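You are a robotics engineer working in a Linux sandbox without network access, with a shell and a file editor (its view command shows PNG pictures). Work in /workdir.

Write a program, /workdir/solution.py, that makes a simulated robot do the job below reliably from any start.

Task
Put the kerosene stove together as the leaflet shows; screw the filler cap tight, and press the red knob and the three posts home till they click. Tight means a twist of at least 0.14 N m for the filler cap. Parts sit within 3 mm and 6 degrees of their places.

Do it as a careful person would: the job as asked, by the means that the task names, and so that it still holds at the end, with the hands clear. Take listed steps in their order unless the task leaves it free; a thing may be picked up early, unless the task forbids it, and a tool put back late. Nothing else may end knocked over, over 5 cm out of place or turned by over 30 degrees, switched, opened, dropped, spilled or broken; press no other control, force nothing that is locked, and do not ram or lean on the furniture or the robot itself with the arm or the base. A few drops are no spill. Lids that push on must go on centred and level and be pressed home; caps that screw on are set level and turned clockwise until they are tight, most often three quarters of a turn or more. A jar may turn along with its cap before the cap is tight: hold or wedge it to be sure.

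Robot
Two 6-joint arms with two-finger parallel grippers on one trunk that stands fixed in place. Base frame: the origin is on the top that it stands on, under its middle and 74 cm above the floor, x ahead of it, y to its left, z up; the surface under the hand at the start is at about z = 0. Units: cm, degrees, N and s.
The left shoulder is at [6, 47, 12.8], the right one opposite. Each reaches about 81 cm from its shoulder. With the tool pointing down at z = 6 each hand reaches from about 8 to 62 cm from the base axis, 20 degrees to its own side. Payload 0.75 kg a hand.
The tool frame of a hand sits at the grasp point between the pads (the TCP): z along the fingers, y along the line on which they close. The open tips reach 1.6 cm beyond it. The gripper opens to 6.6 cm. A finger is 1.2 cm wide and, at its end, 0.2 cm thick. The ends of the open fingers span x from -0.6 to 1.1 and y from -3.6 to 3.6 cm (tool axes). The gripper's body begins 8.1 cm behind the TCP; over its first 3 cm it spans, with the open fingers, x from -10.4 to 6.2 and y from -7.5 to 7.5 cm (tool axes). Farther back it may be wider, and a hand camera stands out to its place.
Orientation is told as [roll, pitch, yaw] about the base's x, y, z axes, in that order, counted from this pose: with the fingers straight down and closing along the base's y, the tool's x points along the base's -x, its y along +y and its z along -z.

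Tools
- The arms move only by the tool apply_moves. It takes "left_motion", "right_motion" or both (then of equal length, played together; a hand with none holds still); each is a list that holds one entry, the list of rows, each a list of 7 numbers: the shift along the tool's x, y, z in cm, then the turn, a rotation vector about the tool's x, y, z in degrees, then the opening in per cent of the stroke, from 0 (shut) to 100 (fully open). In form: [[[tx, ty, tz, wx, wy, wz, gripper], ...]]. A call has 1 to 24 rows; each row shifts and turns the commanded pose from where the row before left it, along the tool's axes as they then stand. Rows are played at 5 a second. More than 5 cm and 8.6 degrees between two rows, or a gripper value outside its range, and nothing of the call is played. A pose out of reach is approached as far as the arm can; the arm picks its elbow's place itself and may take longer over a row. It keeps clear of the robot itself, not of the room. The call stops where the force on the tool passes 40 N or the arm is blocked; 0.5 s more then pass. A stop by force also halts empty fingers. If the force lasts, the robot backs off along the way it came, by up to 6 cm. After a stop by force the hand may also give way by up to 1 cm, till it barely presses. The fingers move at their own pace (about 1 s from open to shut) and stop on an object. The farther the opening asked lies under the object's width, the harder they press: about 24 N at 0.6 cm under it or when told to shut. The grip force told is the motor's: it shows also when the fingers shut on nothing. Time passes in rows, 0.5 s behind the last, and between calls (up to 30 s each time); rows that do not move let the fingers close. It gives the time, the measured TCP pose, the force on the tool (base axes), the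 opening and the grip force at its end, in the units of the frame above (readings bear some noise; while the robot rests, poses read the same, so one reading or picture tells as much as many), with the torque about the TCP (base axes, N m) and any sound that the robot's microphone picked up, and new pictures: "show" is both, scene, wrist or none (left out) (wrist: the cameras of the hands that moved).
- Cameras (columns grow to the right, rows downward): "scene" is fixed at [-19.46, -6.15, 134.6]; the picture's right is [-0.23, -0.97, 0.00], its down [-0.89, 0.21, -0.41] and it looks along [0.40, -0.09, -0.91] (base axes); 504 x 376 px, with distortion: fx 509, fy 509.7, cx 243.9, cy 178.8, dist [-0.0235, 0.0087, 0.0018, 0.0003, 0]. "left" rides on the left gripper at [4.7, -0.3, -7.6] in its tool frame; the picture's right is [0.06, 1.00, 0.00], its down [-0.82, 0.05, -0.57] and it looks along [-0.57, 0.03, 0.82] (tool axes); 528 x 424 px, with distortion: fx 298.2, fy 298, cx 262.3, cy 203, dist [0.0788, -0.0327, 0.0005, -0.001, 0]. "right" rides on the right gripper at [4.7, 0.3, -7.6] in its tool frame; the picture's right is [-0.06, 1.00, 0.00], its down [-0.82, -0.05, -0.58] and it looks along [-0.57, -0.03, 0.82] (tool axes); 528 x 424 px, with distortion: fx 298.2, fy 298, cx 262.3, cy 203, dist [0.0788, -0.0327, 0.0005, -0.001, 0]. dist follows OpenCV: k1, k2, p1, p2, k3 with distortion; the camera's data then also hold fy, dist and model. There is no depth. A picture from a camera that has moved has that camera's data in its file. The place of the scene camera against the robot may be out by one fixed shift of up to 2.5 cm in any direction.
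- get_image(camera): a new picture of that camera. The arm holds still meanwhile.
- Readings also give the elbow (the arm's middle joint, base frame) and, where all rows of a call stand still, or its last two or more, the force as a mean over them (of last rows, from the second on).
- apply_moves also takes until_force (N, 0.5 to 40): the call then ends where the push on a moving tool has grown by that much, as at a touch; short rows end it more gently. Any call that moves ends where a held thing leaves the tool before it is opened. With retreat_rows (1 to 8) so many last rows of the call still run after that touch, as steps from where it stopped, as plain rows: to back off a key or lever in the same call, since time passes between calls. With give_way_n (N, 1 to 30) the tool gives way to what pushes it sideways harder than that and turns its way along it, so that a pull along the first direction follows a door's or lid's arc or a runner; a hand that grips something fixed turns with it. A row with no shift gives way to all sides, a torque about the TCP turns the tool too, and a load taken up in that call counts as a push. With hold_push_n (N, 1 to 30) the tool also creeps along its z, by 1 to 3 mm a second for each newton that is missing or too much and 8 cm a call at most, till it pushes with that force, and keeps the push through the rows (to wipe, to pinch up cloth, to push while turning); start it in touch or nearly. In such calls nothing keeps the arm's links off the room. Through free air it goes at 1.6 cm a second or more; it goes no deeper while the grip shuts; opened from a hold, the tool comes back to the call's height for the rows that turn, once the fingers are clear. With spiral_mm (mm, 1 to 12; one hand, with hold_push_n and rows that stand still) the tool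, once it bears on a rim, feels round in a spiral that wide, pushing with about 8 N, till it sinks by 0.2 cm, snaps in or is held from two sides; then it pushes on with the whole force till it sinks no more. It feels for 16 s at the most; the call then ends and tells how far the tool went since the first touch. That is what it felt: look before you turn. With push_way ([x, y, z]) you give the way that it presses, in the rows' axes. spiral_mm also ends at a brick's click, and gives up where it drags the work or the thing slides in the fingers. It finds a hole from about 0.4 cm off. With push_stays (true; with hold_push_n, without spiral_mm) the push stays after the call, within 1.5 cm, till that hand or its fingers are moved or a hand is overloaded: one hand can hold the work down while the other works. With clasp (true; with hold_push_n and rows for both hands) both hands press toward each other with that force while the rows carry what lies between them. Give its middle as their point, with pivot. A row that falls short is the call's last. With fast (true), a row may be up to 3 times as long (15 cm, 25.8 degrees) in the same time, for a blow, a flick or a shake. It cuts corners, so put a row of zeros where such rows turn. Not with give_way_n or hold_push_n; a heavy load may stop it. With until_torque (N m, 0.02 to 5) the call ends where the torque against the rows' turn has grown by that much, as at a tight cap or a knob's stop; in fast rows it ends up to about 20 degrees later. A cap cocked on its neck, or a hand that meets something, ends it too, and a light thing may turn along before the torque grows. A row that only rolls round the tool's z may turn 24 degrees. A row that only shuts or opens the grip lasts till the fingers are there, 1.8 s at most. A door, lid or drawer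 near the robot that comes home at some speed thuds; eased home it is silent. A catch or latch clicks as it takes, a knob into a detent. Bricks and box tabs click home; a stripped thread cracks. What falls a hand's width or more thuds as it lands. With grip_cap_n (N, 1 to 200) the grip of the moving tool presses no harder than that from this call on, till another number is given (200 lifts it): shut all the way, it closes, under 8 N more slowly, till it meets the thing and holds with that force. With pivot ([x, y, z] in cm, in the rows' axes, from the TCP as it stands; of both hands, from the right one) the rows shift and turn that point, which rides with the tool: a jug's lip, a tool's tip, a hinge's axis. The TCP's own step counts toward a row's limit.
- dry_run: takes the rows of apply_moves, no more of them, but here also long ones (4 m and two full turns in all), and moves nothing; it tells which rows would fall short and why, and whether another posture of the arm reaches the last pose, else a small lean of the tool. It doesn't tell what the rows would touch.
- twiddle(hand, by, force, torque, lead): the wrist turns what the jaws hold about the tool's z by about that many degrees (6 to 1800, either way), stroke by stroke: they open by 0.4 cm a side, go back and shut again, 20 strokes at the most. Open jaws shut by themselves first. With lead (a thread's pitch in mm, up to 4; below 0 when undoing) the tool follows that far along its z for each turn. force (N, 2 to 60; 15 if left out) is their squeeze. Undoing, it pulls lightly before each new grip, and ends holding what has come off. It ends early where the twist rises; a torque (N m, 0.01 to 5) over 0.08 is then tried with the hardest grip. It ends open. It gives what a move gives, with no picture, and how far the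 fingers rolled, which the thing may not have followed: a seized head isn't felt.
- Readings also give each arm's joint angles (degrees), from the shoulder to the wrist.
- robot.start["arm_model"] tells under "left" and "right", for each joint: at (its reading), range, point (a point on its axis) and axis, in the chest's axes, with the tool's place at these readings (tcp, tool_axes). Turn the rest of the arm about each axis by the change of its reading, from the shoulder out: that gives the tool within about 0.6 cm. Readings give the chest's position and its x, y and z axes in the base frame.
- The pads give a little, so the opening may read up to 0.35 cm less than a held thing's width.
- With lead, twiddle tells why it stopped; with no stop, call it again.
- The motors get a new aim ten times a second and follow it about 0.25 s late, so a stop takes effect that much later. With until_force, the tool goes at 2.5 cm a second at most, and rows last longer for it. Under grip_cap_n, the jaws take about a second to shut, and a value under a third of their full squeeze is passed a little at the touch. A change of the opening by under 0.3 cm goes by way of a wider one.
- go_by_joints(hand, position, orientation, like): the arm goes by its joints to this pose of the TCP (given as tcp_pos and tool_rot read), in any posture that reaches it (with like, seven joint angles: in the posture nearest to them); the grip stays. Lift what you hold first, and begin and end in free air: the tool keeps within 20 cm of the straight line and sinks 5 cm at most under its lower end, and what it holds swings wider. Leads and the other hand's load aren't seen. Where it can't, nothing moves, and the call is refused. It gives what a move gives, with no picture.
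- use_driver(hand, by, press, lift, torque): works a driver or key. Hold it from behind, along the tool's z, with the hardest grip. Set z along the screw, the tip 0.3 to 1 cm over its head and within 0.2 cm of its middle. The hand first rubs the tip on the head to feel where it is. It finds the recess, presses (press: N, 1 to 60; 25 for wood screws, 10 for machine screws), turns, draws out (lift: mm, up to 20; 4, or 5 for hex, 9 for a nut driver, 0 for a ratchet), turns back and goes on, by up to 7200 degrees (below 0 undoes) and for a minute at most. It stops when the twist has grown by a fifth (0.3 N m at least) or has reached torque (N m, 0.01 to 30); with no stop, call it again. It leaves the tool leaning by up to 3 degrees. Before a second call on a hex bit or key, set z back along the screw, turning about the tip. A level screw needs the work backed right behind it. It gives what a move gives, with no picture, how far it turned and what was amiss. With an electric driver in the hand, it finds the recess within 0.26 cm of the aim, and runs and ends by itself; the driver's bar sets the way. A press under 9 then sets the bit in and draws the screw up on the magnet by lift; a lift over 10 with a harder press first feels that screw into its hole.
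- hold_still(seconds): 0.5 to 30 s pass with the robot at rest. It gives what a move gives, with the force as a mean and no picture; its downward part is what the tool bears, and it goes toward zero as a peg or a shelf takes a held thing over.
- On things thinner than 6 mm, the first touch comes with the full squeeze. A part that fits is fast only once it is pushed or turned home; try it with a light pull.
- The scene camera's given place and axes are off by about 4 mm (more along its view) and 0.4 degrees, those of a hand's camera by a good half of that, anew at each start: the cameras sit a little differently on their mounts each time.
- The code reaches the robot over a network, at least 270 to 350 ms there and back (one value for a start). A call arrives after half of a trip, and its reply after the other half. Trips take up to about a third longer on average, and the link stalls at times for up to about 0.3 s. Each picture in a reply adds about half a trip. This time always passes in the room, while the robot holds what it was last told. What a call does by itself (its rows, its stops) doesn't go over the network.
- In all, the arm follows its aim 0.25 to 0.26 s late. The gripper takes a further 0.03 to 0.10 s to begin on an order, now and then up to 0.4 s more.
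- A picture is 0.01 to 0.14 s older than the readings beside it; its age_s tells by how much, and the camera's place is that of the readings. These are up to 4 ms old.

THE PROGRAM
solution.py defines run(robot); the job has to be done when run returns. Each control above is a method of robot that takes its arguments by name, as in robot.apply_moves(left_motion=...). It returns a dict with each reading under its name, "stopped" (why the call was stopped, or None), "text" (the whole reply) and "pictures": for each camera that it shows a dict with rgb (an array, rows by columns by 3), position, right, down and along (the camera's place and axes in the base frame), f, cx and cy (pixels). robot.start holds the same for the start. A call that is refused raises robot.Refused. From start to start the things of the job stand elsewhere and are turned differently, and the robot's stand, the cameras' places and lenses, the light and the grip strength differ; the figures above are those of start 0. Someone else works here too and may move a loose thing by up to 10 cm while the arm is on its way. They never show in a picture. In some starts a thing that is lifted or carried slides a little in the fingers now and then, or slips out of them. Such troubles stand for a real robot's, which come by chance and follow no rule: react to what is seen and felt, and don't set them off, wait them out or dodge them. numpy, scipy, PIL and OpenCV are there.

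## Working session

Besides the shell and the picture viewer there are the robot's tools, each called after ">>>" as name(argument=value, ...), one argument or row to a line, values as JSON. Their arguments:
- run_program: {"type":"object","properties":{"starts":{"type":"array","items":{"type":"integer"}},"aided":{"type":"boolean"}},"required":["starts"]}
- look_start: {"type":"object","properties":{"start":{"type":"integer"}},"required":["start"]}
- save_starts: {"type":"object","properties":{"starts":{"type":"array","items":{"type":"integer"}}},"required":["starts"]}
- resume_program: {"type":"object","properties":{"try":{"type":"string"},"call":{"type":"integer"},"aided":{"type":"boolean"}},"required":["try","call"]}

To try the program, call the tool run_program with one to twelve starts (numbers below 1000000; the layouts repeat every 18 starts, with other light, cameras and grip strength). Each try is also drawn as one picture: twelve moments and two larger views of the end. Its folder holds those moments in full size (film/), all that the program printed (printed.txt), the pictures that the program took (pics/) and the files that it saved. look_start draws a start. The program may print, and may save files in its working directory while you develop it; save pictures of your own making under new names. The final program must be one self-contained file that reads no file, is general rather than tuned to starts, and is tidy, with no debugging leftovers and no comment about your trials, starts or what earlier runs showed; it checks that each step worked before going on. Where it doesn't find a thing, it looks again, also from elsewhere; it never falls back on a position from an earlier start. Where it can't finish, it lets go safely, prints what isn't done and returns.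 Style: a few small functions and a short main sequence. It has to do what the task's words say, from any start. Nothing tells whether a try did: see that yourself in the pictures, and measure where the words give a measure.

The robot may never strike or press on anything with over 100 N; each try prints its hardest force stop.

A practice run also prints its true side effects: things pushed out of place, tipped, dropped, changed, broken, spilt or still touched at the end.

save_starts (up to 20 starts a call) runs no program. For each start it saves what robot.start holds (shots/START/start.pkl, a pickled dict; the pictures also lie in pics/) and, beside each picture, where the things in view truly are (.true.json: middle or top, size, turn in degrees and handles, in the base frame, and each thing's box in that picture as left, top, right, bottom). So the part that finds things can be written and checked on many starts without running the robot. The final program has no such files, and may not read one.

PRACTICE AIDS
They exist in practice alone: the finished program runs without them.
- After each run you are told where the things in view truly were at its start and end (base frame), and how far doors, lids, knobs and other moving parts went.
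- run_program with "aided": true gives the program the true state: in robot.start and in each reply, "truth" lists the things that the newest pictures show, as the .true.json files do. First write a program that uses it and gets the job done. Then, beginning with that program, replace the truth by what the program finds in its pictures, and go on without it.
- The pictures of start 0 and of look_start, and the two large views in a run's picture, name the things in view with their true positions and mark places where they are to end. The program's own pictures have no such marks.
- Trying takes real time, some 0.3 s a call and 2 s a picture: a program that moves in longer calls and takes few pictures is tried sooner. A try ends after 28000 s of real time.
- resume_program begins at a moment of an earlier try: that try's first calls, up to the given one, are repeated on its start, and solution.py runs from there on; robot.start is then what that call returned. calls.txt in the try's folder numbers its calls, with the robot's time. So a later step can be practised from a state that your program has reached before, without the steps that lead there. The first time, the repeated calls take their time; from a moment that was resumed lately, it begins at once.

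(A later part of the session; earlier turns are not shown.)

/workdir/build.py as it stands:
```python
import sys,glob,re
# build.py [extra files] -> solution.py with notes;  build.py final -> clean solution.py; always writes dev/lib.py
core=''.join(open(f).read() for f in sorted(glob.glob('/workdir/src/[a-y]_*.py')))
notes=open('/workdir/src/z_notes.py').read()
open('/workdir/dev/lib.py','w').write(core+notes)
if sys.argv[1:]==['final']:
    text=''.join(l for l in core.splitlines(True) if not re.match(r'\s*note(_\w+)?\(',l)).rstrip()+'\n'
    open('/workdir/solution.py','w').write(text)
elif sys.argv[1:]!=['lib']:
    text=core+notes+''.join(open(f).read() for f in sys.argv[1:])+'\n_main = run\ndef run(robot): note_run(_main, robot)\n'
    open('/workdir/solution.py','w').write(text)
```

>>> run_program(
  starts=[140,141,142,143,144,145,146,147,148,149,150,151],
)

```text
start 140: the program ran to its end; ended at 1486 s after 736 calls; force stops 0; side effects: none; picture: runs/045_start140/film.png
truly, at the start (base frame, cm): stove tank middle [33.0, -18.0, 4.3], turned -90.0 degrees; wick tube middle [24.8, 12.5, 3.1], turned 89.0 degrees; wick tube middle [24.7, 7.5, 3.1], turned 89.0 degrees; wick tube middle [24.6, 2.5, 3.1], turned 89.0 degrees; wick tube middle [24.5, -2.5, 3.1], turned 89.0 degrees; wick tube middle [29.2, 7.4, 3.1], turned 89.0 degrees; wick tube middle [29.1, 2.4, 3.1], turned 89.0 degrees; burner plate middle [46.6, 0.7, 1.0], turned -98.0 degrees; narrow sleeve middle [41.8, 12.9, 3.6], turned 56.0 degrees; wide sleeve middle [47.1, -58.2, 3.6], turned 91.0 degrees; heat shield middle [21.8, -55.3, 3.0], turned 109.0 degrees; flame spreader middle [48.7, -22.4, 1.2], turned 93.0 degrees; pot ring middle [39.5, -40.0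, 1.2], turned -90.0 degrees; steel post middle [34.3, 10.8, 7.2], turned 89.0 degrees; steel post middle [34.2, 4.8, 7.2], turned 89.0 degrees; steel post middle [34.1, -1.2, 7.2], turned 89.0 degrees
truly, at the end (base frame, cm): stove tank middle [32.9, -18.1, 4.3], turned -89.0 degrees; burner plate middle [32.9, -18.0, 9.6], turned -150.0 degrees; narrow sleeve middle [32.9, -18.1, 12.5], turned -50.0 degrees; wide sleeve middle [32.9, -18.1, 12.5], turned 20.0 degrees; heat shield middle [32.9, -18.1, 11.9], turned -143.0 degrees; flame spreader middle [32.9, -18.1, 16.6], turned 51.0 degrees; pot ring middle [32.9, -18.0, 18.4], turned 31.0 degrees; steel post middle [24.8, -18.2, 11.7], turned 32.0 degrees; steel post middle [37.0, -25.1, 11.7], turned 153.0 degrees; filler cap middle [28.9, -11.3, 6.2], turned 149.0 degrees; wick knob middle [29.0, -25.0, 6.4], turned 143.0 degrees; cinnamon cup middle [40.7, 47.5, 2.0], turned 90.0 degrees; coriander cup middle [32.3, 47.2, 2.0], turned 90.0 degrees; cardamom cup middle [32.7, 39.2, 2.0], turned 90.0 degrees; cup lid middle [41.0, 39.3, 0.6], turned 90.0 degrees; chilli cup middle [24.0, 48.0, 2.0], turned 90.0 degrees

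start 141: the program ran to its end; ended at 1360 s after 665 calls; force stops 0; side effects: none; picture: runs/045_start141/film.png
truly, at the start (base frame, cm): stove tank middle [33.0, -18.0, 4.3], turned -90.0 degrees; wick tube middle [23.1, 13.9, 3.1], turned 73.0 degrees; wick tube middle [21.6, 9.1, 3.1], turned 73.0 degrees; wick tube middle [20.1, 4.4, 3.1], turned 73.0 degrees; wick tube middle [18.6, -0.4, 3.1], turned 73.0 degrees; wick tube middle [25.9, 7.8, 3.1], turned 73.0 degrees; wick tube middle [24.4, 3.0, 3.1], turned 73.0 degrees; burner plate middle [43.8, 1.4, 1.0], turned -90.0 degrees; narrow sleeve middle [41.2, 12.5, 3.6], turned 93.0 degrees; wide sleeve middle [55.7, -49.4, 3.6], turned 72.0 degrees; heat shield middle [28.0, -57.8, 3.0], turned 95.0 degrees; flame spreader middle [50.5, -20.8, 1.2], turned 106.0 degrees; pot ring middle [37.8, -39.5, 1.2], turned -90.0 degrees; steel post middle [31.7, 9.7, 7.2], turned 73.0 degrees; steel post middle [29.9, 3.9, 7.2], turned 73.0 degrees; steel post middle [28.2, -1.8, 7.2], turned 73.0 degrees
truly, at the end (base frame, cm): stove tank middle [32.9, -18.1, 4.3], turned -89.0 degrees; wick tube middle [32.8, -14.7, 7.6], turned -74.0 degrees; wick tube middle [29.9, -16.4, 7.6], turned 91.0 degrees; burner plate middle [32.9, -18.2, 9.6], turned -149.0 degrees; narrow sleeve middle [32.9, -18.1, 12.5], turned 4.0 degrees; wide sleeve middle [33.0, -18.1, 12.5], turned 178.0 degrees; heat shield middle [33.0, -18.2, 11.9], turned 158.0 degrees; flame spreader middle [32.9, -18.2, 16.6], turned 49.0 degrees; pot ring middle [32.8, -18.1, 18.4], turned 31.0 degrees; steel post middle [24.8, -18.2, 11.7], turned 15.0 degrees; steel post middle [36.9, -11.0, 11.7], turned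 47.0 degrees; wick knob middle [29.0, -25.0, 6.4], turned 105.0 degrees; cinnamon cup middle [40.7, 47.5, 2.0], turned 90.0 degrees; coriander cup middle [32.3, 47.2, 2.0], turned 90.0 degrees; cardamom cup middle [32.7, 39.2, 2.0], turned 90.0 degrees; cup lid middle [41.0, 39.3, 0.6], turned 90.0 degrees

start 142: the program ran to its end; ended at 1469 s after 704 calls; force stops 0; side effects: none; picture: runs/045_start142/film.png
truly, at the start (base frame, cm): stove tank middle [33.0, -18.0, 4.3], turned -90.0 degrees; wick tube middle [21.7, 14.6, 3.1], turned 56.0 degrees; wick tube middle [18.9, 10.5, 3.1], turned 56.0 degrees; wick tube middle [16.1, 6.4, 3.1], turned 56.0 degrees; wick tube middle [13.3, 2.2, 3.1], turned 56.0 degrees; wick tube middle [22.6, 8.0, 3.1], turned 56.0 degrees; wick tube middle [19.8, 3.8, 3.1], turned 56.0 degrees; burner plate middle [47.6, 0.6, 1.0], turned -94.0 degrees; narrow sleeve middle [37.0, 16.3, 3.6], turned 77.0 degrees; wide sleeve middle [53.6, -57.0, 3.6], turned 82.0 degrees; heat shield middle [21.1, -57.9, 3.0], turned 88.0 degrees; flame spreader middle [49.3, -14.2, 1.2], turned 103.0 degrees; pot ring middle [39.5, -40.0, 1.2], turned -90.0 degrees; steel post middle [28.7, 8.1, 7.2], turned 56.0 degrees; steel post middle [25.3, 3.1, 7.2], turned 56.0 degrees; steel post middle [22.0, -1.9, 7.2], turned 56.0 degrees
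truly, at the end (base frame, cm): stove tank middle [32.9, -18.1, 4.3], turned -89.0 degrees; burner plate middle [32.8, -18.0, 9.6], turned -150.0 degrees; narrow sleeve middle [32.8, -18.1, 12.5], turned 73.0 degrees; wide sleeve middle [32.8, -18.1, 12.5], turned 71.0 degrees; heat shield middle [32.8, -18.1, 11.9], turned 178.0 degrees; flame spreader middle [32.8, -18.1, 16.6], turned 60.0 degrees; pot ring middle [32.8, -18.1, 18.4], turned 31.0 degrees; steel post middle [24.8, -18.2, 11.7], turned -13.0 degrees; steel post middle [37.0, -25.1, 11.7], turned 91.0 degrees; filler cap middle [28.8, -11.3, 6.2], turned 170.0 degrees; cinnamon cup middle [40.7, 47.5, 2.0], turned 90.0 degrees; coriander cup middle [32.3, 47.2, 2.0], turned 90.0 degrees; cardamom cup middle [32.7, 39.2, 2.0], turned 90.0 degrees; cup lid middle [41.0, 39.3, 0.6], turned 90.0 degrees; chilli cup middle [24.0, 48.0, 2.0], turned 90.0 degrees; pepper cup middle [24.5, 39.5, 2.0], turned 90.0 degrees

start 143: the program ran to its end; ended at 1394 s after 683 calls; force stops 0; side effects: none; picture: runs/045_start143/film.png
truly, at the start (base frame, cm): stove tank middle [32.7, -18.5, 4.3], turned -88.0 degrees; wick tube middle [9.7, 8.6, 3.1], turned 126.0 degrees; wick tube middle [12.6, 4.6, 3.1], turned 126.0 degrees; wick tube middle [15.6, 0.6, 3.1], turned 126.0 degrees; wick tube middle [18.5, -3.5, 3.1], turned 126.0 degrees; wick tube middle [16.3, 7.3, 3.1], turned 126.0 degrees; wick tube middle [19.2, 3.2, 3.1], turned 126.0 degrees; burner plate middle [44.7, 0.6, 1.0], turned -85.0 degrees; narrow sleeve middle [39.0, 12.2, 3.6], turned 96.0 degrees; wide sleeve middle [43.5, -57.5, 3.6], turned 67.0 degrees; heat shield middle [22.3, -57.9, 3.0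], turned 90.0 degrees; flame spreader middle [48.6, -25.5, 1.2], turned 94.0 degrees; pot ring middle [39.5, -40.0, 1.2], turned -90.0 degrees; steel post middle [18.2, 13.0, 7.2], turned 126.0 degrees; steel post middle [21.8, 8.2, 7.2], turned 126.0 degrees; steel post middle [25.3, 3.4, 7.2], turned 126.0 degrees
truly, at the end (base frame, cm): stove tank middle [32.7, -18.5, 4.3], turned -88.0 degrees; wick tube middle [35.6, -16.8, 7.6], turned 47.0 degrees; burner plate middle [32.7, -18.5, 9.6], turned -89.0 degrees; narrow sleeve middle [32.7, -18.6, 12.5], turned 83.0 degrees; wide sleeve middle [32.6, -18.7, 12.5], turned -22.0 degrees; heat shield middle [32.7, -18.5, 11.9], turned -176.0 degrees; flame spreader middle [32.6, -18.6, 16.6], turned 66.0 degrees; pot ring middle [32.7, -18.5, 18.4], turned 31.0 degrees; steel post middle [24.6, -18.8, 11.7], turned 47.0 degrees; steel post middle [37.0, -25.4, 11.7], turned 167.0 degrees; filler cap middle [28.5, -11.8, 6.2], turned 137.0 degrees; cinnamon cup middle [40.7, 47.5, 2.0], turned 90.0 degrees; coriander cup middle [32.3, 47.2, 2.0], turned 90.0 degrees; cardamom cup middle [32.7, 39.2, 2.0], turned 90.0 degrees; cup lid middle [41.0, 39.3, 0.6], turned 90.0 degrees; chilli cup middle [24.0, 48.0, 2.0], turned 90.0 degrees

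start 144: the program ran to its end; ended at 1419 s after 726 calls; force stops 0; side effects: none; picture: runs/045_start144/film.png
truly, at the start (base frame, cm): stove tank middle [33.0, -18.0, 4.3], turned -90.0 degrees; wick tube middle [22.1, 17.0, 3.1], turned 70.0 degrees; wick tube middle [20.4, 12.3, 3.1], turned 70.0 degrees; wick tube middle [18.7, 7.6, 3.1], turned 70.0 degrees; wick tube middle [17.0, 2.9, 3.1], turned 70.0 degrees; wick tube middle [24.6, 10.8, 3.1], turned 70.0 degrees; wick tube middle [22.9, 6.1, 3.1], turned 70.0 degrees; burner plate middle [48.1, 1.1, 1.0], turned -87.0 degrees; narrow sleeve middle [45.3, 14.3, 3.6], turned 121.0 degrees; wide sleeve middle [40.2, -58.4, 3.6], turned 91.0 degrees; heat shield middle [25.8, -55.5, 3.0], turned 92.0 degrees; flame spreader middle [51.9, -18.4, 1.2], turned 93.0 degrees; pot ring middle [42.7, -40.0, 1.2], turned -84.0 degrees; steel post middle [30.5, 12.4, 7.2], turned 70.0 degrees; steel post middle [28.5, 6.7, 7.2], turned 70.0 degrees; steel post middle [26.5, 1.1, 7.2], turned 70.0 degrees
truly, at the end (base frame, cm): stove tank middle [33.0, -17.9, 4.3], turned -90.0 degrees; burner plate middle [33.1, -18.0, 9.6], turned -92.0 degrees; narrow sleeve middle [33.0, -18.0, 12.5], turned 168.0 degrees; wide sleeve middle [33.0, -18.0, 12.5], turned 17.0 degrees; heat shield middle [33.0, -18.0, 11.9], turned 169.0 degrees; flame spreader middle [33.0, -18.0, 16.6], turned 49.0 degrees; pot ring middle [32.9, -17.9, 18.4], turned 30.0 degrees; steel post middle [24.9, -17.9, 11.7], turned 0.0 degrees; steel post middle [37.0, -25.0, 11.7], turned 121.0 degrees; filler cap middle [29.1, -11.1, 6.2], turned 71.0 degrees; cinnamon cup middle [40.7, 47.5, 2.0], turned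 90.0 degrees; coriander cup middle [32.3, 47.2, 2.0], turned 90.0 degrees; cardamom cup middle [32.7, 39.2, 2.0], turned 90.0 degrees; cup lid middle [41.0, 39.3, 0.6], turned 90.0 degrees; chilli cup middle [24.0, 48.0, 2.0], turned 90.0 degrees; pepper cup middle [24.5, 39.5, 2.0], turned 90.0 degrees

start 145: the program ran to its end; ended at 1441 s after 719 calls; force stops 0; side effects: none; picture: runs/045_start145/film.png
truly, at the start (base frame, cm): stove tank middle [33.0, -28.0, 4.3], turned -90.0 degrees; wick tube middle [15.7, 1.5, 3.1], turned 115.0 degrees; wick tube middle [17.8, -3.1, 3.1], turned 115.0 degrees; wick tube middle [19.9, -7.6, 3.1], turned 115.0 degrees; wick tube middle [22.0, -12.2, 3.1], turned 115.0 degrees; wick tube middle [21.9, -1.2, 3.1], turned 115.0 degrees; wick tube middle [24.0, -5.7, 3.1], turned 115.0 degrees; burner plate middle [42.6, -9.1, 1.0], turned -95.0 degrees; narrow sleeve middle [49.7, 3.8, 3.6], turned 99.0 degrees; wide sleeve middle [49.2, -68.4, 3.6], turned 75.0 degrees; heat shield middle [20.3, -63.5, 3.0], turned 96.0 degrees; flame spreader middle [48.6, -32.9, 1.2], turned 118.0 degrees; pot ring middle [37.4, -49.6, 1.2], turned -88.0 degrees; steel post middle [25.0, 4.1, 7.2], turned 115.0 degrees; steel post middle [27.5, -1.4, 7.2], turned 115.0 degrees; steel post middle [30.0, -6.8, 7.2], turned 115.0 degrees
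truly, at the end (base frame, cm): stove tank middle [33.0, -28.0, 4.3], turned -90.0 degrees; wick tube middle [33.0, -24.6, 7.6], turned -44.0 degrees; wick tube middle [35.9, -26.3, 7.6], turned 31.0 degrees; wick tube middle [33.0, -31.4, 7.6], turned -165.0 degrees; burner plate middle [33.0, -27.9, 9.6], turned -150.0 degrees; narrow sleeve middle [33.0, -28.0, 12.5], turned -6.0 degrees; wide sleeve middle [33.0, -28.0, 12.5], turned 105.0 degrees; heat shield middle [33.0, -28.0, 11.9], turned -173.0 degrees; flame spreader middle [32.9, -28.0, 16.6], turned 88.0 degrees; pot ring middle [33.0, -27.9, 18.4], turned -90.0 degrees; steel post middle [24.9, -28.0, 11.7], turned 60.0 degrees; steel post middle [37.1, -35.0, 11.7], turned 75.0 degrees; steel post middle [37.0, -21.0, 11.7], turned -43.0 degrees; filler cap middle [29.0, -21.2, 6.2], turned 64.0 degrees; cinnamon cup middle [40.7, 37.5, 2.0], turned 90.0 degrees; coriander cup middle [32.3, 37.2, 2.0], turned 90.0 degrees

start 146: the program ran to its end; ended at 1235 s after 617 calls; force stops 0; side effects: none; picture: runs/045_start146/film.png
truly, at the start (base frame, cm): stove tank middle [32.2, -23.6, 4.3], turned -89.0 degrees; burner plate middle [40.1, -3.9, 1.0], turned -91.0 degrees; narrow sleeve middle [35.1, 7.4, 3.6], turned 88.0 degrees; wide sleeve middle [53.5, -62.9, 3.6], turned 108.0 degrees; heat shield middle [20.8, -59.2, 3.0], turned 93.0 degrees; flame spreader middle [47.3, -20.0, 1.2], turned 95.0 degrees; pot ring middle [39.5, -45.0, 1.2], turned -90.0 degrees; steel post middle [25.9, 2.4, 7.2], turned 60.0 degrees; steel post middle [22.9, -2.8, 7.2], turned 60.0 degrees; steel post middle [19.8, -8.0, 7.2], turned 60.0 degrees; filler cap middle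 [16.1, -34.8, 0.9], turned 66.0 degrees; wick knob middle [24.4, -44.3, 1.0], turned 57.0 degrees; cinnamon cup middle [40.7, 42.5, 2.0], turned 90.0 degrees; coriander cup middle [32.3, 42.2, 2.0], turned 90.0 degrees; cardamom cup middle [32.7, 34.2, 2.0], turned 90.0 degrees; cup lid middle [41.0, 34.3, 0.6], turned 90.0 degrees
truly, at the end (base frame, cm): stove tank middle [32.2, -23.6, 4.3], turned -89.0 degrees; burner plate middle [32.3, -23.6, 9.6], turned -149.0 degrees; narrow sleeve middle [32.2, -23.6, 12.5], turned 43.0 degrees; wide sleeve middle [32.1, -23.7, 12.5], turned 31.0 degrees; heat shield middle [32.2, -23.7, 11.9], turned -161.0 degrees; flame spreader middle [32.1, -23.7, 16.6], turned 35.0 degrees; pot ring middle [32.2, -23.6, 18.4], turned 31.0 degrees; steel post middle [36.4, -30.5, 11.7], turned 107.0 degrees; filler cap middle [28.1, -16.9, 6.2], turned 37.0 degrees; cinnamon cup middle [40.7, 42.5, 2.0], turned 90.0 degrees; coriander cup middle [32.3, 42.2, 2.0], turned 90.0 degrees; cardamom cup middle [32.7, 34.2, 2.0], turned 90.0 degrees; cup lid middle [41.0, 34.3, 0.6], turned 90.0 degrees; round spice box middle [33.5, 59.0, 1.8], turned -90.0 degrees; chilli cup middle [24.0, 43.0, 2.0], turned 90.0 degrees; pepper cup middle [24.5, 34.5, 2.0], turned 90.0 degrees

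start 147: the program ran to its end; ended at 1560 s after 784 calls; force stops 0; side effects: none; picture: runs/045_start147/film.png
truly, at the start (base frame, cm): stove tank middle [33.0, -18.0, 4.3], turned -90.0 degrees; wick tube middle [24.5, 12.1, 3.1], turned 85.0 degrees; wick tube middle [24.0, 7.1, 3.1], turned 85.0 degrees; wick tube middle [23.6, 2.1, 3.1], turned 85.0 degrees; wick tube middle [23.1, -2.8, 3.1], turned 85.0 degrees; wick tube middle [28.5, 6.7, 3.1], turned 85.0 degrees; wick tube middle [28.0, 1.7, 3.1], turned 85.0 degrees; burner plate middle [45.2, 0.9, 1.0], turned -89.0 degrees; narrow sleeve middle [43.5, 14.3, 3.6], turned 92.0 degrees; wide sleeve middle [42.3, -55.4, 3.6], turned 93.0 degrees; heat shield middle [21.7, -56.7, 3.0], turned 88.0 degrees; flame spreader middle [48.4, -14.1, 1.2], turned 107.0 degrees; pot ring middle [41.5, -39.3, 1.2], turned -91.0 degrees; steel post middle [33.8, 9.7, 7.2], turned 85.0 degrees; steel post middle [33.2, 3.8, 7.2], turned 85.0 degrees; steel post middle [32.7, -2.2, 7.2], turned 85.0 degrees
truly, at the end (base frame, cm): stove tank middle [32.8, -18.2, 4.3], turned -88.0 degrees; wick tube middle [32.6, -14.8, 7.6], turned -73.0 degrees; wick tube middle [29.8, -16.6, 7.6], turned 92.0 degrees; burner plate middle [32.7, -18.2, 9.6], turned -148.0 degrees; narrow sleeve middle [32.7, -18.2, 12.5], turned 79.0 degrees; wide sleeve middle [32.8, -18.2, 12.5], turned 145.0 degrees; heat shield middle [32.8, -18.2, 11.9], turned -180.0 degrees; flame spreader middle [32.8, -18.2, 16.6], turned 62.0 degrees; pot ring middle [32.8, -18.2, 18.4], turned 32.0 degrees; steel post middle [24.7, -18.5, 11.7], turned 16.0 degrees; steel post middle [37.0, -25.1, 11.7], turned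 152.0 degrees; steel post middle [36.6, -11.1, 11.7], turned 16.0 degrees; filler cap middle [28.6, -11.5, 6.2], turned -23.0 degrees; wick knob middle [29.0, -25.2, 6.4], turned 103.0 degrees; cinnamon cup middle [40.7, 47.5, 2.0], turned 90.0 degrees; coriander cup middle [32.3, 47.2, 2.0], turned 90.0 degrees

start 148: the program ran to its end; ended at 1585 s after 757 calls; force stops 0; side effects: none; picture: runs/045_start148/film.png
truly, at the start (base frame, cm): stove tank middle [33.0, -18.0, 4.3], turned -90.0 degrees; wick tube middle [17.4, 14.3, 3.1], turned 65.0 degrees; wick tube middle [15.3, 9.8, 3.1], turned 65.0 degrees; wick tube middle [13.1, 5.3, 3.1], turned 65.0 degrees; wick tube middle [11.0, 0.7, 3.1], turned 65.0 degrees; wick tube middle [19.3, 7.9, 3.1], turned 65.0 degrees; wick tube middle [17.2, 3.3, 3.1], turned 65.0 degrees; burner plate middle [39.6, 0.9, 1.0], turned -89.0 degrees; narrow sleeve middle [39.7, 13.3, 3.6], turned 83.0 degrees; wide sleeve middle [43.5, -58.7, 3.6], turned 79.0 degrees; heat shield middle [27.3, -56.7, 3.0], turned 99.0 degrees; flame spreader middle [48.4, -22.3, 1.2], turned 82.0 degrees; pot ring middle [38.7, -39.4, 1.2], turned -90.0 degrees; steel post middle [25.3, 8.9, 7.2], turned 65.0 degrees; steel post middle [22.8, 3.5, 7.2], turned 65.0 degrees; steel post middle [20.2, -1.9, 7.2], turned 65.0 degrees
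truly, at the end (base frame, cm): stove tank middle [33.0, -17.9, 4.3], turned -91.0 degrees; wick tube middle [36.0, -16.2, 7.6], turned 75.0 degrees; burner plate middle [33.1, -17.8, 9.6], turned -91.0 degrees; narrow sleeve middle [33.1, -17.8, 12.5], turned -44.0 degrees; wide sleeve middle [33.1, -17.8, 12.5], turned 3.0 degrees; heat shield middle [33.1, -17.7, 11.9], turned 174.0 degrees; flame spreader middle [33.1, -17.9, 16.6], turned 52.0 degrees; pot ring middle [33.0, -17.9, 18.4], turned 29.0 degrees; steel post middle [24.9, -17.8, 11.7], turned 0.0 degrees; steel post middle [37.0, -25.0, 11.7], turned 120.0 degrees; steel post middle [37.2, -10.9, 11.7], turned 15.0 degrees; filler cap middle [29.2, -11.0, 6.2], turned 35.0 degrees; wick knob middle [29.0, -24.7, 6.4], turned 110.0 degrees; cinnamon cup middle [40.7, 47.5, 2.0], turned 90.0 degrees; coriander cup middle [32.3, 47.2, 2.0], turned 90.0 degrees; chilli cup middle [24.0, 48.0, 2.0], turned 90.0 degrees

start 149: the program ran to its end; ended at 1464 s after 726 calls; force stops 0; side effects: none; picture: runs/045_start149/film.png
truly, at the start (base frame, cm): stove tank middle [31.5, -18.6, 4.3], turned -88.0 degrees; wick tube middle [19.2, 16.5, 3.1], turned 72.0 degrees; wick tube middle [17.7, 11.7, 3.1], turned 72.0 degrees; wick tube middle [16.1, 7.0, 3.1], turned 72.0 degrees; wick tube middle [14.5, 2.2, 3.1], turned 72.0 degrees; wick tube middle [21.9, 10.3, 3.1], turned 72.0 degrees; wick tube middle [20.4, 5.6, 3.1], turned 72.0 degrees; burner plate middle [43.9, 1.3, 1.0], turned -93.0 degrees; narrow sleeve middle [44.7, 15.9, 3.6], turned 78.0 degrees; wide sleeve middle [40.0, -57.9, 3.6], turned 104.0 degrees; heat shield middle [21.9, -56.8, 3.0],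 turned 101.0 degrees; flame spreader middle [49.3, -20.5, 1.2], turned 113.0 degrees; pot ring middle [42.3, -40.8, 1.2], turned -90.0 degrees; steel post middle [27.8, 12.0, 7.2], turned 72.0 degrees; steel post middle [25.9, 6.3, 7.2], turned 72.0 degrees; steel post middle [24.0, 0.7, 7.2], turned 72.0 degrees
truly, at the end (base frame, cm): stove tank middle [31.4, -18.7, 4.3], turned -88.0 degrees; burner plate middle [31.5, -18.7, 9.6], turned -87.0 degrees; narrow sleeve middle [31.4, -18.7, 12.5], turned 50.0 degrees; wide sleeve middle [31.5, -18.7, 12.5], turned 28.0 degrees; heat shield middle [31.5, -18.7, 11.9], turned -167.0 degrees; flame spreader middle [31.3, -18.6, 16.6], turned 116.0 degrees; pot ring middle [31.4, -18.6, 18.4], turned 33.0 degrees; steel post middle [23.3, -19.0, 11.7], turned 3.0 degrees; steel post middle [35.8, -25.5, 11.7], turned 122.0 degrees; steel post middle [35.2, -11.5, 11.7], turned 18.0 degrees; cinnamon cup middle [40.7, 47.5, 2.0], turned 90.0 degrees; coriander cup middle [32.3, 47.2, 2.0], turned 90.0 degrees; cardamom cup middle [32.7, 39.2, 2.0], turned 90.0 degrees; cup lid middle [41.0, 39.3, 0.6], turned 90.0 degrees; chilli cup middle [24.0, 48.0, 2.0], turned 90.0 degrees; pepper cup middle [24.5, 39.5, 2.0], turned 90.0 degrees

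start 150: the program ran to its end; ended at 1288 s after 607 calls; force stops 0; side effects: none; picture: runs/045_start150/film.png
truly, at the start (base frame, cm): stove tank middle [33.0, -28.0, 4.3], turned -90.0 degrees; wick tube middle [17.2, 0.8, 3.1], turned 93.0 degrees; wick tube middle [17.4, -4.2, 3.1], turned 93.0 degrees; wick tube middle [17.7, -9.1, 3.1], turned 93.0 degrees; wick tube middle [18.0, -14.1, 3.1], turned 93.0 degrees; wick tube middle [21.9, -3.9, 3.1], turned 93.0 degrees; wick tube middle [22.2, -8.9, 3.1], turned 93.0 degrees; burner plate middle [42.1, -9.7, 1.0], turned -83.0 degrees; narrow sleeve middle [34.9, 6.4, 3.6], turned 82.0 degrees; wide sleeve middle [36.7, -67.1, 3.6], turned 83.0 degrees; heat shield middle [20.7, -63.9, 3.0], turned 90.0 degrees; flame spreader middle [48.7, -25.8, 1.2], turned 88.0 degrees; pot ring middle [40.9, -49.7, 1.2], turned -91.0 degrees; steel post middle [26.7, -0.2, 7.2], turned 93.0 degrees; steel post middle [27.1, -6.1, 7.2], turned 93.0 degrees; steel post middle [27.4, -12.1, 7.2], turned 93.0 degrees
truly, at the end (base frame, cm): stove tank middle [33.0, -28.0, 4.3], turned -90.0 degrees; burner plate middle [33.0, -27.9, 9.6], turned -90.0 degrees; narrow sleeve middle [32.9, -28.0, 12.5], turned -23.0 degrees; wide sleeve middle [33.0, -28.0, 12.5], turned 114.0 degrees; heat shield middle [33.0, -27.9, 11.9], turned 170.0 degrees; flame spreader middle [33.0, -27.9, 16.6], turned 46.0 degrees; pot ring middle [32.9, -28.0, 18.4], turned 30.0 degrees; steel post middle [24.9, -28.0, 11.7], turned 30.0 degrees; steel post middle [37.0, -35.0, 11.7], turned 60.0 degrees; filler cap middle [29.0, -21.1, 6.2], turned 18.0 degrees; cinnamon cup middle [40.7, 37.5, 2.0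], turned 90.0 degrees; coriander cup middle [32.3, 37.2, 2.0], turned 90.0 degrees; round spice box middle [33.5, 54.0, 1.8], turned -90.0 degrees; chilli cup middle [24.0, 38.0, 2.0], turned 90.0 degrees; cardamom cup middle [32.7, 29.2, 2.0], turned 90.0 degrees; cup lid middle [41.0, 29.3, 0.6], turned 90.0 degrees

start 151: the program ran to its end; ended at 1317 s after 652 calls; force stops 0; side effects: none; picture: runs/045_start151/film.png
truly, at the start (base frame, cm): stove tank middle [34.1, -18.3, 4.3], turned -91.0 degrees; wick tube middle [18.7, 15.2, 3.1], turned 68.0 degrees; wick tube middle [16.8, 10.6, 3.1], turned 68.0 degrees; wick tube middle [15.0, 5.9, 3.1], turned 68.0 degrees; wick tube middle [13.1, 1.3, 3.1], turned 68.0 degrees; wick tube middle [21.0, 8.9, 3.1], turned 68.0 degrees; wick tube middle [19.1, 4.3, 3.1], turned 68.0 degrees; burner plate middle [42.8, 0.9, 1.0], turned -97.0 degrees; narrow sleeve middle [40.6, 16.7, 3.6], turned 107.0 degrees; wide sleeve middle [38.1, -57.5, 3.6], turned 68.0 degrees; heat shield middle [22.2, -54.9, 3.0], turned 68.0 degrees; flame spreader middle [49.4, -22.5, 1.2], turned 101.0 degrees; pot ring middle [39.5, -40.0, 1.2], turned -90.0 degrees; steel post middle [26.9, 10.3, 7.2], turned 68.0 degrees; steel post middle [24.7, 4.7, 7.2], turned 68.0 degrees; steel post middle [22.5, -0.8, 7.2], turned 68.0 degrees
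truly, at the end (base frame, cm): stove tank middle [34.0, -18.3, 4.3], turned -91.0 degrees; burner plate middle [34.0, -18.4, 9.6], turned -151.0 degrees; narrow sleeve middle [34.0, -18.5, 12.5], turned 76.0 degrees; wide sleeve middle [34.1, -18.4, 12.5], turned 83.0 degrees; heat shield middle [34.0, -18.4, 11.9], turned 173.0 degrees; flame spreader middle [33.9, -18.4, 16.6], turned 84.0 degrees; pot ring middle [34.0, -18.3, 18.4], turned 29.0 degrees; steel post middle [25.9, -18.2, 11.7], turned -1.0 degrees; steel post middle [38.0, -25.4, 11.7], turned 29.0 degrees; steel post middle [38.2, -11.4, 11.7], turned 15.0 degrees; filler cap middle [30.2, -11.5, 6.2], turned 73.0 degrees; turmeric cup middle [32.1, 31.2, 2.0], turned 90.0 degrees; cup lid middle [40.5, 31.1, 0.6], turned 90.0 degrees; salt cup middle [24.0, 31.5, 2.0], turned 90.0 degrees
```

```bash
cd /workdir; ls runs/045_start140 runs/045_start140/film; wc -c runs/045_*/printed.txt | head -13; sed -n '60,75p' runs/045_start140/calls.txt | cut -c1-300; for d in runs/045_*; do echo $d snaps $(grep -c -i "snap" $d/calls.txt) thud $(grep -c -i -E "thud|crack" $d/calls.txt) left $(grep -c -i "left the" $d/calls.txt); done
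```

```text
runs/045_start140:
calls.txt
film
film.png
pics
printed.txt
solution.py

runs/045_start140/film:
00_0s.png
01_49s.png
02_84s.png
03_164s.png
04_234s.png
05_364s.png
06_501s.png
07_731s.png
08_856s.png
09_1057s.png
10_1236s.png
11_1486s.png
0 runs/045_start140/printed.txt
0 runs/045_start141/printed.txt
0 runs/045_start142/printed.txt
0 runs/045_start143/printed.txt
0 runs/045_start144/printed.txt
0 runs/045_start145/printed.txt
0 runs/045_start146/printed.txt
0 runs/045_start147/printed.txt
0 runs/045_start148/printed.txt
0 runs/045_start149/printed.txt
0 runs/045_start150/printed.txt
0 runs/045_start151/printed.txt
0 total
60 96.3 s dry_run
61 99.2 s apply_moves
62 100.3 s apply_moves
63 122.9 s dry_run
64 127.6 s apply_moves
65 128.6 s apply_moves
66 131.5 s apply_moves
67 133.8 s apply_moves
68 136.0 s apply_moves
69 138.1 s apply_moves
70 138.8 s dry_run
71 143.9 s apply_moves
72 145.0 s apply_moves
73 146.8 s apply_moves
74 147.8 s apply_moves
75 149.6 s apply_moves
runs/045_start140 snaps 0 thud 0 left 0
runs/045_start141 snaps 0 thud 0 left 0
runs/045_start142 snaps 0 thud 0 left 0
runs/045_start143 snaps 0 thud 0 left 0
runs/045_start144 snaps 0 thud 0 left 0
runs/045_start145 snaps 0 thud 0 left 0
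runs/045_start146 snaps 0 thud 0 left 0
runs/045_start147 snaps 0 thud 0 left 0
runs/045_start148 snaps 0 thud 0 left 0
runs/045_start149 snaps 0 thud 0 left 0
runs/045_start150 snaps 0 thud 0 left 0
runs/045_start151 snaps 0 thud 0 left 0
```

View /workdir/runs/045_start148/film.png

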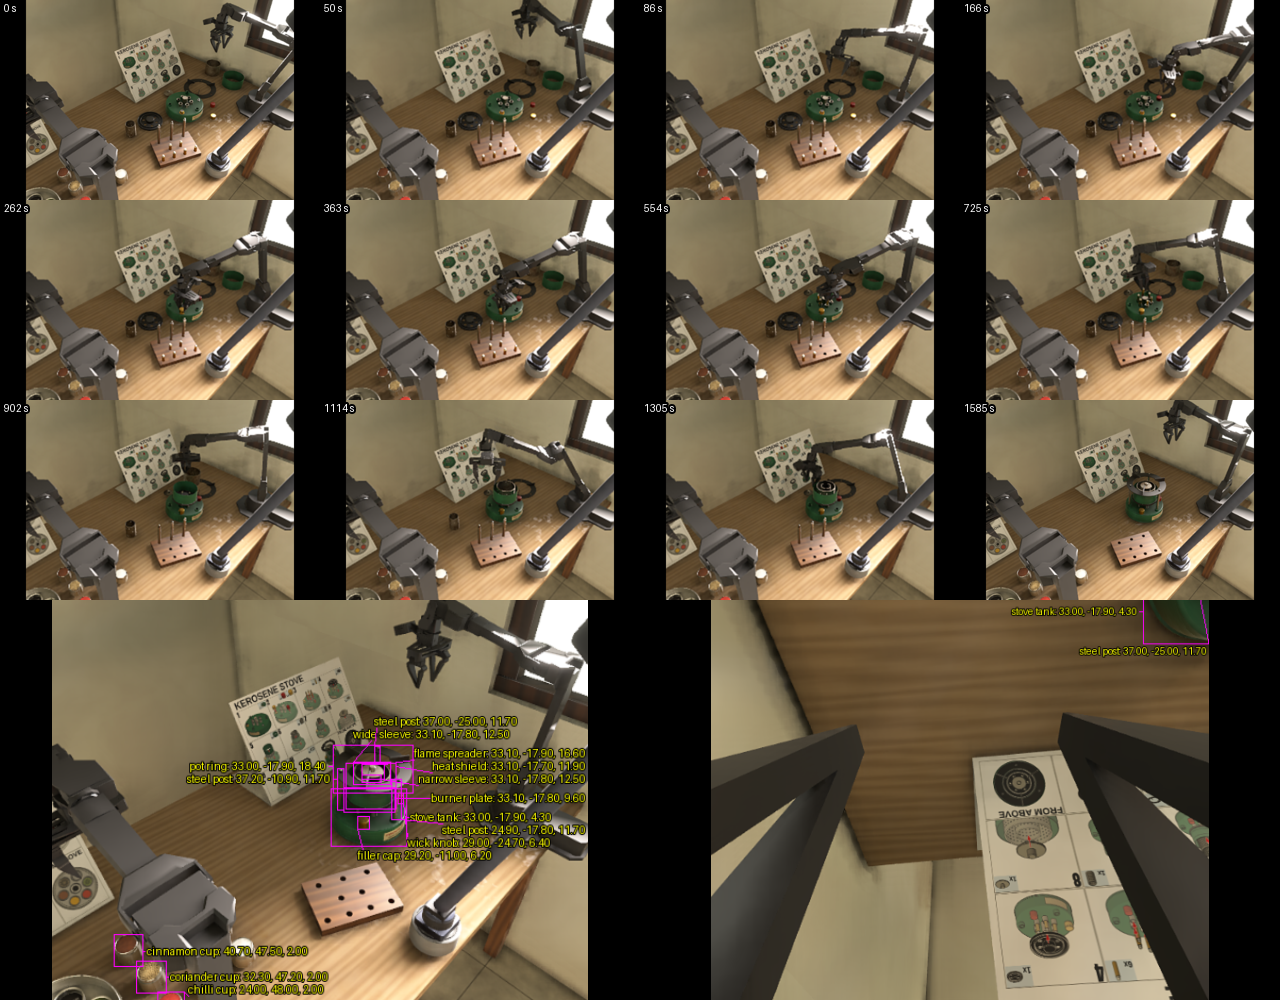

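```bash
cd /workdir; python3 - <<'EOF'
import cv2, numpy as np, glob
ims=[]
for d in sorted(glob.glob('runs/045_*')):
    im=cv2.imread(sorted(glob.glob(d+'/film/11_*'))[0]); h,w=im.shape[:2]
    im=cv2.resize(im[:int(h*.9),int(w*.2):int(w*.95)],(400,360),interpolation=cv2.INTER_AREA); cv2.putText(im,d[-3:],(4,22),0,.8,(0,255,255),2); ims.append(im)
cv2.imwrite('v/a.png',np.vstack([np.hstack(ims[i:i+4]) for i in range(0,12,4)]))
EOF
cat dev/caps.py; python3 dev/caps.py '040*' | cut -c1-200
```

```text
import sys,glob,re
for d in sorted(sum((glob.glob('/workdir/runs/'+p) for p in sys.argv[1:]),[])):
    try: L=open(d+'/log.txt').read().split('\n')
    except: continue
    seq=[]
    for l in L:
        m=re.search(r'twist (-?\d+) (\S+) \[(.*?)\] (\S+) \[(.*?)\]',l)
        if m:
            w=float(m[4]); 
            if w<3.2:
                xy=[float(x) for x in m[5].split()]
                seq.append((int(m[1]),float(m[2]),w,xy))
        elif 'TROUBLE' in l and seq and len(seq)<60 and ('cap' in l or 'stopped' in l): seq.append(None)
    first=next((i for i,s in enumerate(seq) if s and s[1]>0.15),None)
    if first is None: print(d[-12:],'none'); continue
    out=[]
    for i in range(max(first-1,0),len(seq)):
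        s=seq[i]
        if s is None: out.append('T'); continue
        p=seq[i-1]
        sh=((s[3][0]-p[3][0])**2+(s[3][1]-p[3][1])**2)**.5 if p and p[0]<s[0] else 0
        out.append(f"{s[0]}:{s[1]:.2f}/{s[2]:.2f}/{sh:.1f}")
    print(d[-8:],first*38,' '.join(out))
start128 2698 25:0.06/2.70/0.0 40:0.22/2.70/0.0 55:0.22/2.73/0.1 70:0.23/2.67/0.1 85:0.32/2.67/0.0
start129 2660 10:0.09/2.62/0.0 25:0.29/2.62/0.0 40:0.56/2.62/0.0 55:0.27/2.67/0.1 70:0.58/2.62/0.0
start130 2660 10:0.09/2.64/0.0 25:0.19/2.64/0.0 40:0.42/2.64/0.0 55:0.25/2.70/0.1 70:0.43/2.64/0.1 85:0.27/2.70/0.0
start131 2660 10:0.09/2.68/0.0 25:0.24/2.68/0.0 40:0.37/2.68/0.0 55:0.22/2.68/0.1 70:0.31/2.68/0.1
start132 2698 25:0.02/2.67/0.0 40:0.16/2.67/0.0 55:0.27/2.67/0.0 70:0.21/2.70/0.0 85:0.15/2.70/0.1 100:0.26/2.70/0.0
start133 2698 25:0.02/2.66/0.2 40:0.22/2.63/0.0 55:0.34/2.63/0.1 70:0.27/2.69/0.0 85:0.07/2.66/0.1
040_start134 none
start135 2660 10:0.14/2.65/0.0 25:0.28/2.65/0.0 40:0.28/2.67/0.0 55:0.16/2.69/0.1 70:0.29/2.67/0.0
start136 2698 25:0.15/2.64/0.0 40:0.21/2.64/0.0 55:0.30/2.64/0.0 70:0.26/2.68/0.0 85:0.31/2.64/0.1
start137 2660 10:0.06/2.62/0.0 25:0.25/2.62/0.0 40:0.48/2.65/0.0 55:0.20/2.69/0.2 70:0.41/2.65/0.1
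start138 2660 10:0.10/2.71/0.0 25:0.16/2.71/0.0 40:0.16/2.70/0.0 55:0.31/2.67/0.0 70:0.23/2.71/0.0 85:0.15/2.68/0.0 100:0.25/2.71/0.0
start139 2660 10:0.12/2.64/0.0 25:0.23/2.64/0.0 40:0.29/2.64/0.1 55:0.30/2.71/0.0 70:0.30/2.64/0.1
```

View /workdir/v/a.png

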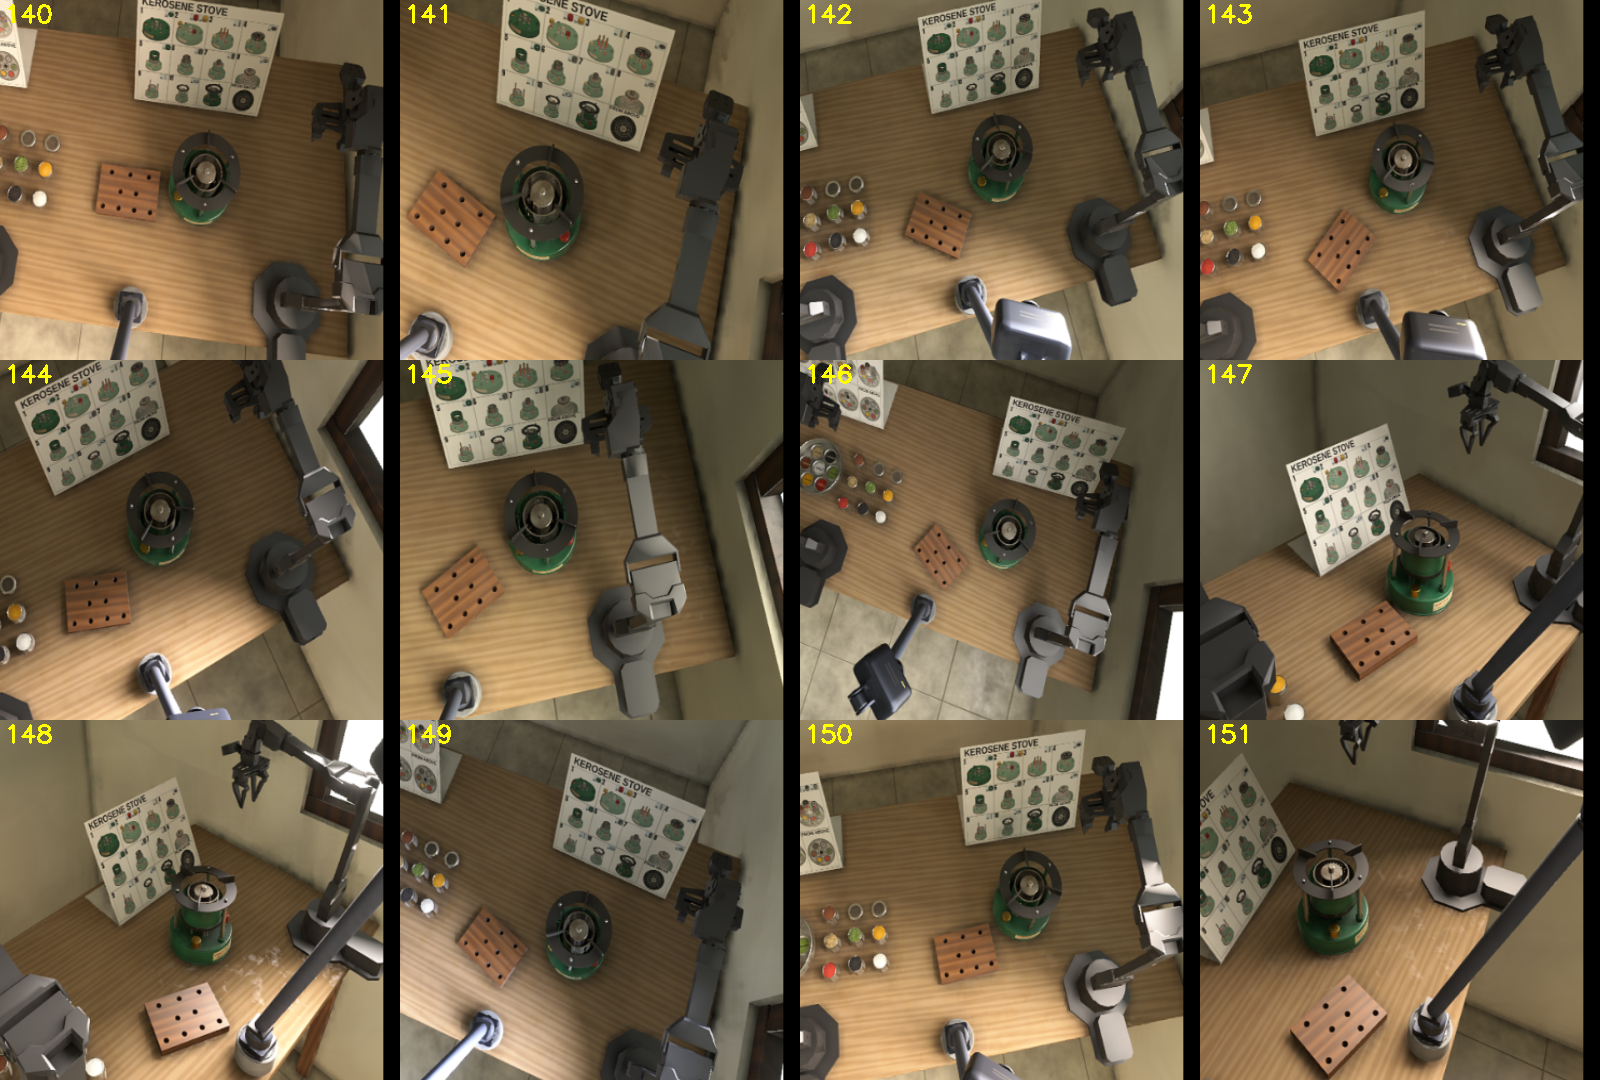

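```bash
cd /workdir; python3 build.py
```

```text
(no output)
```

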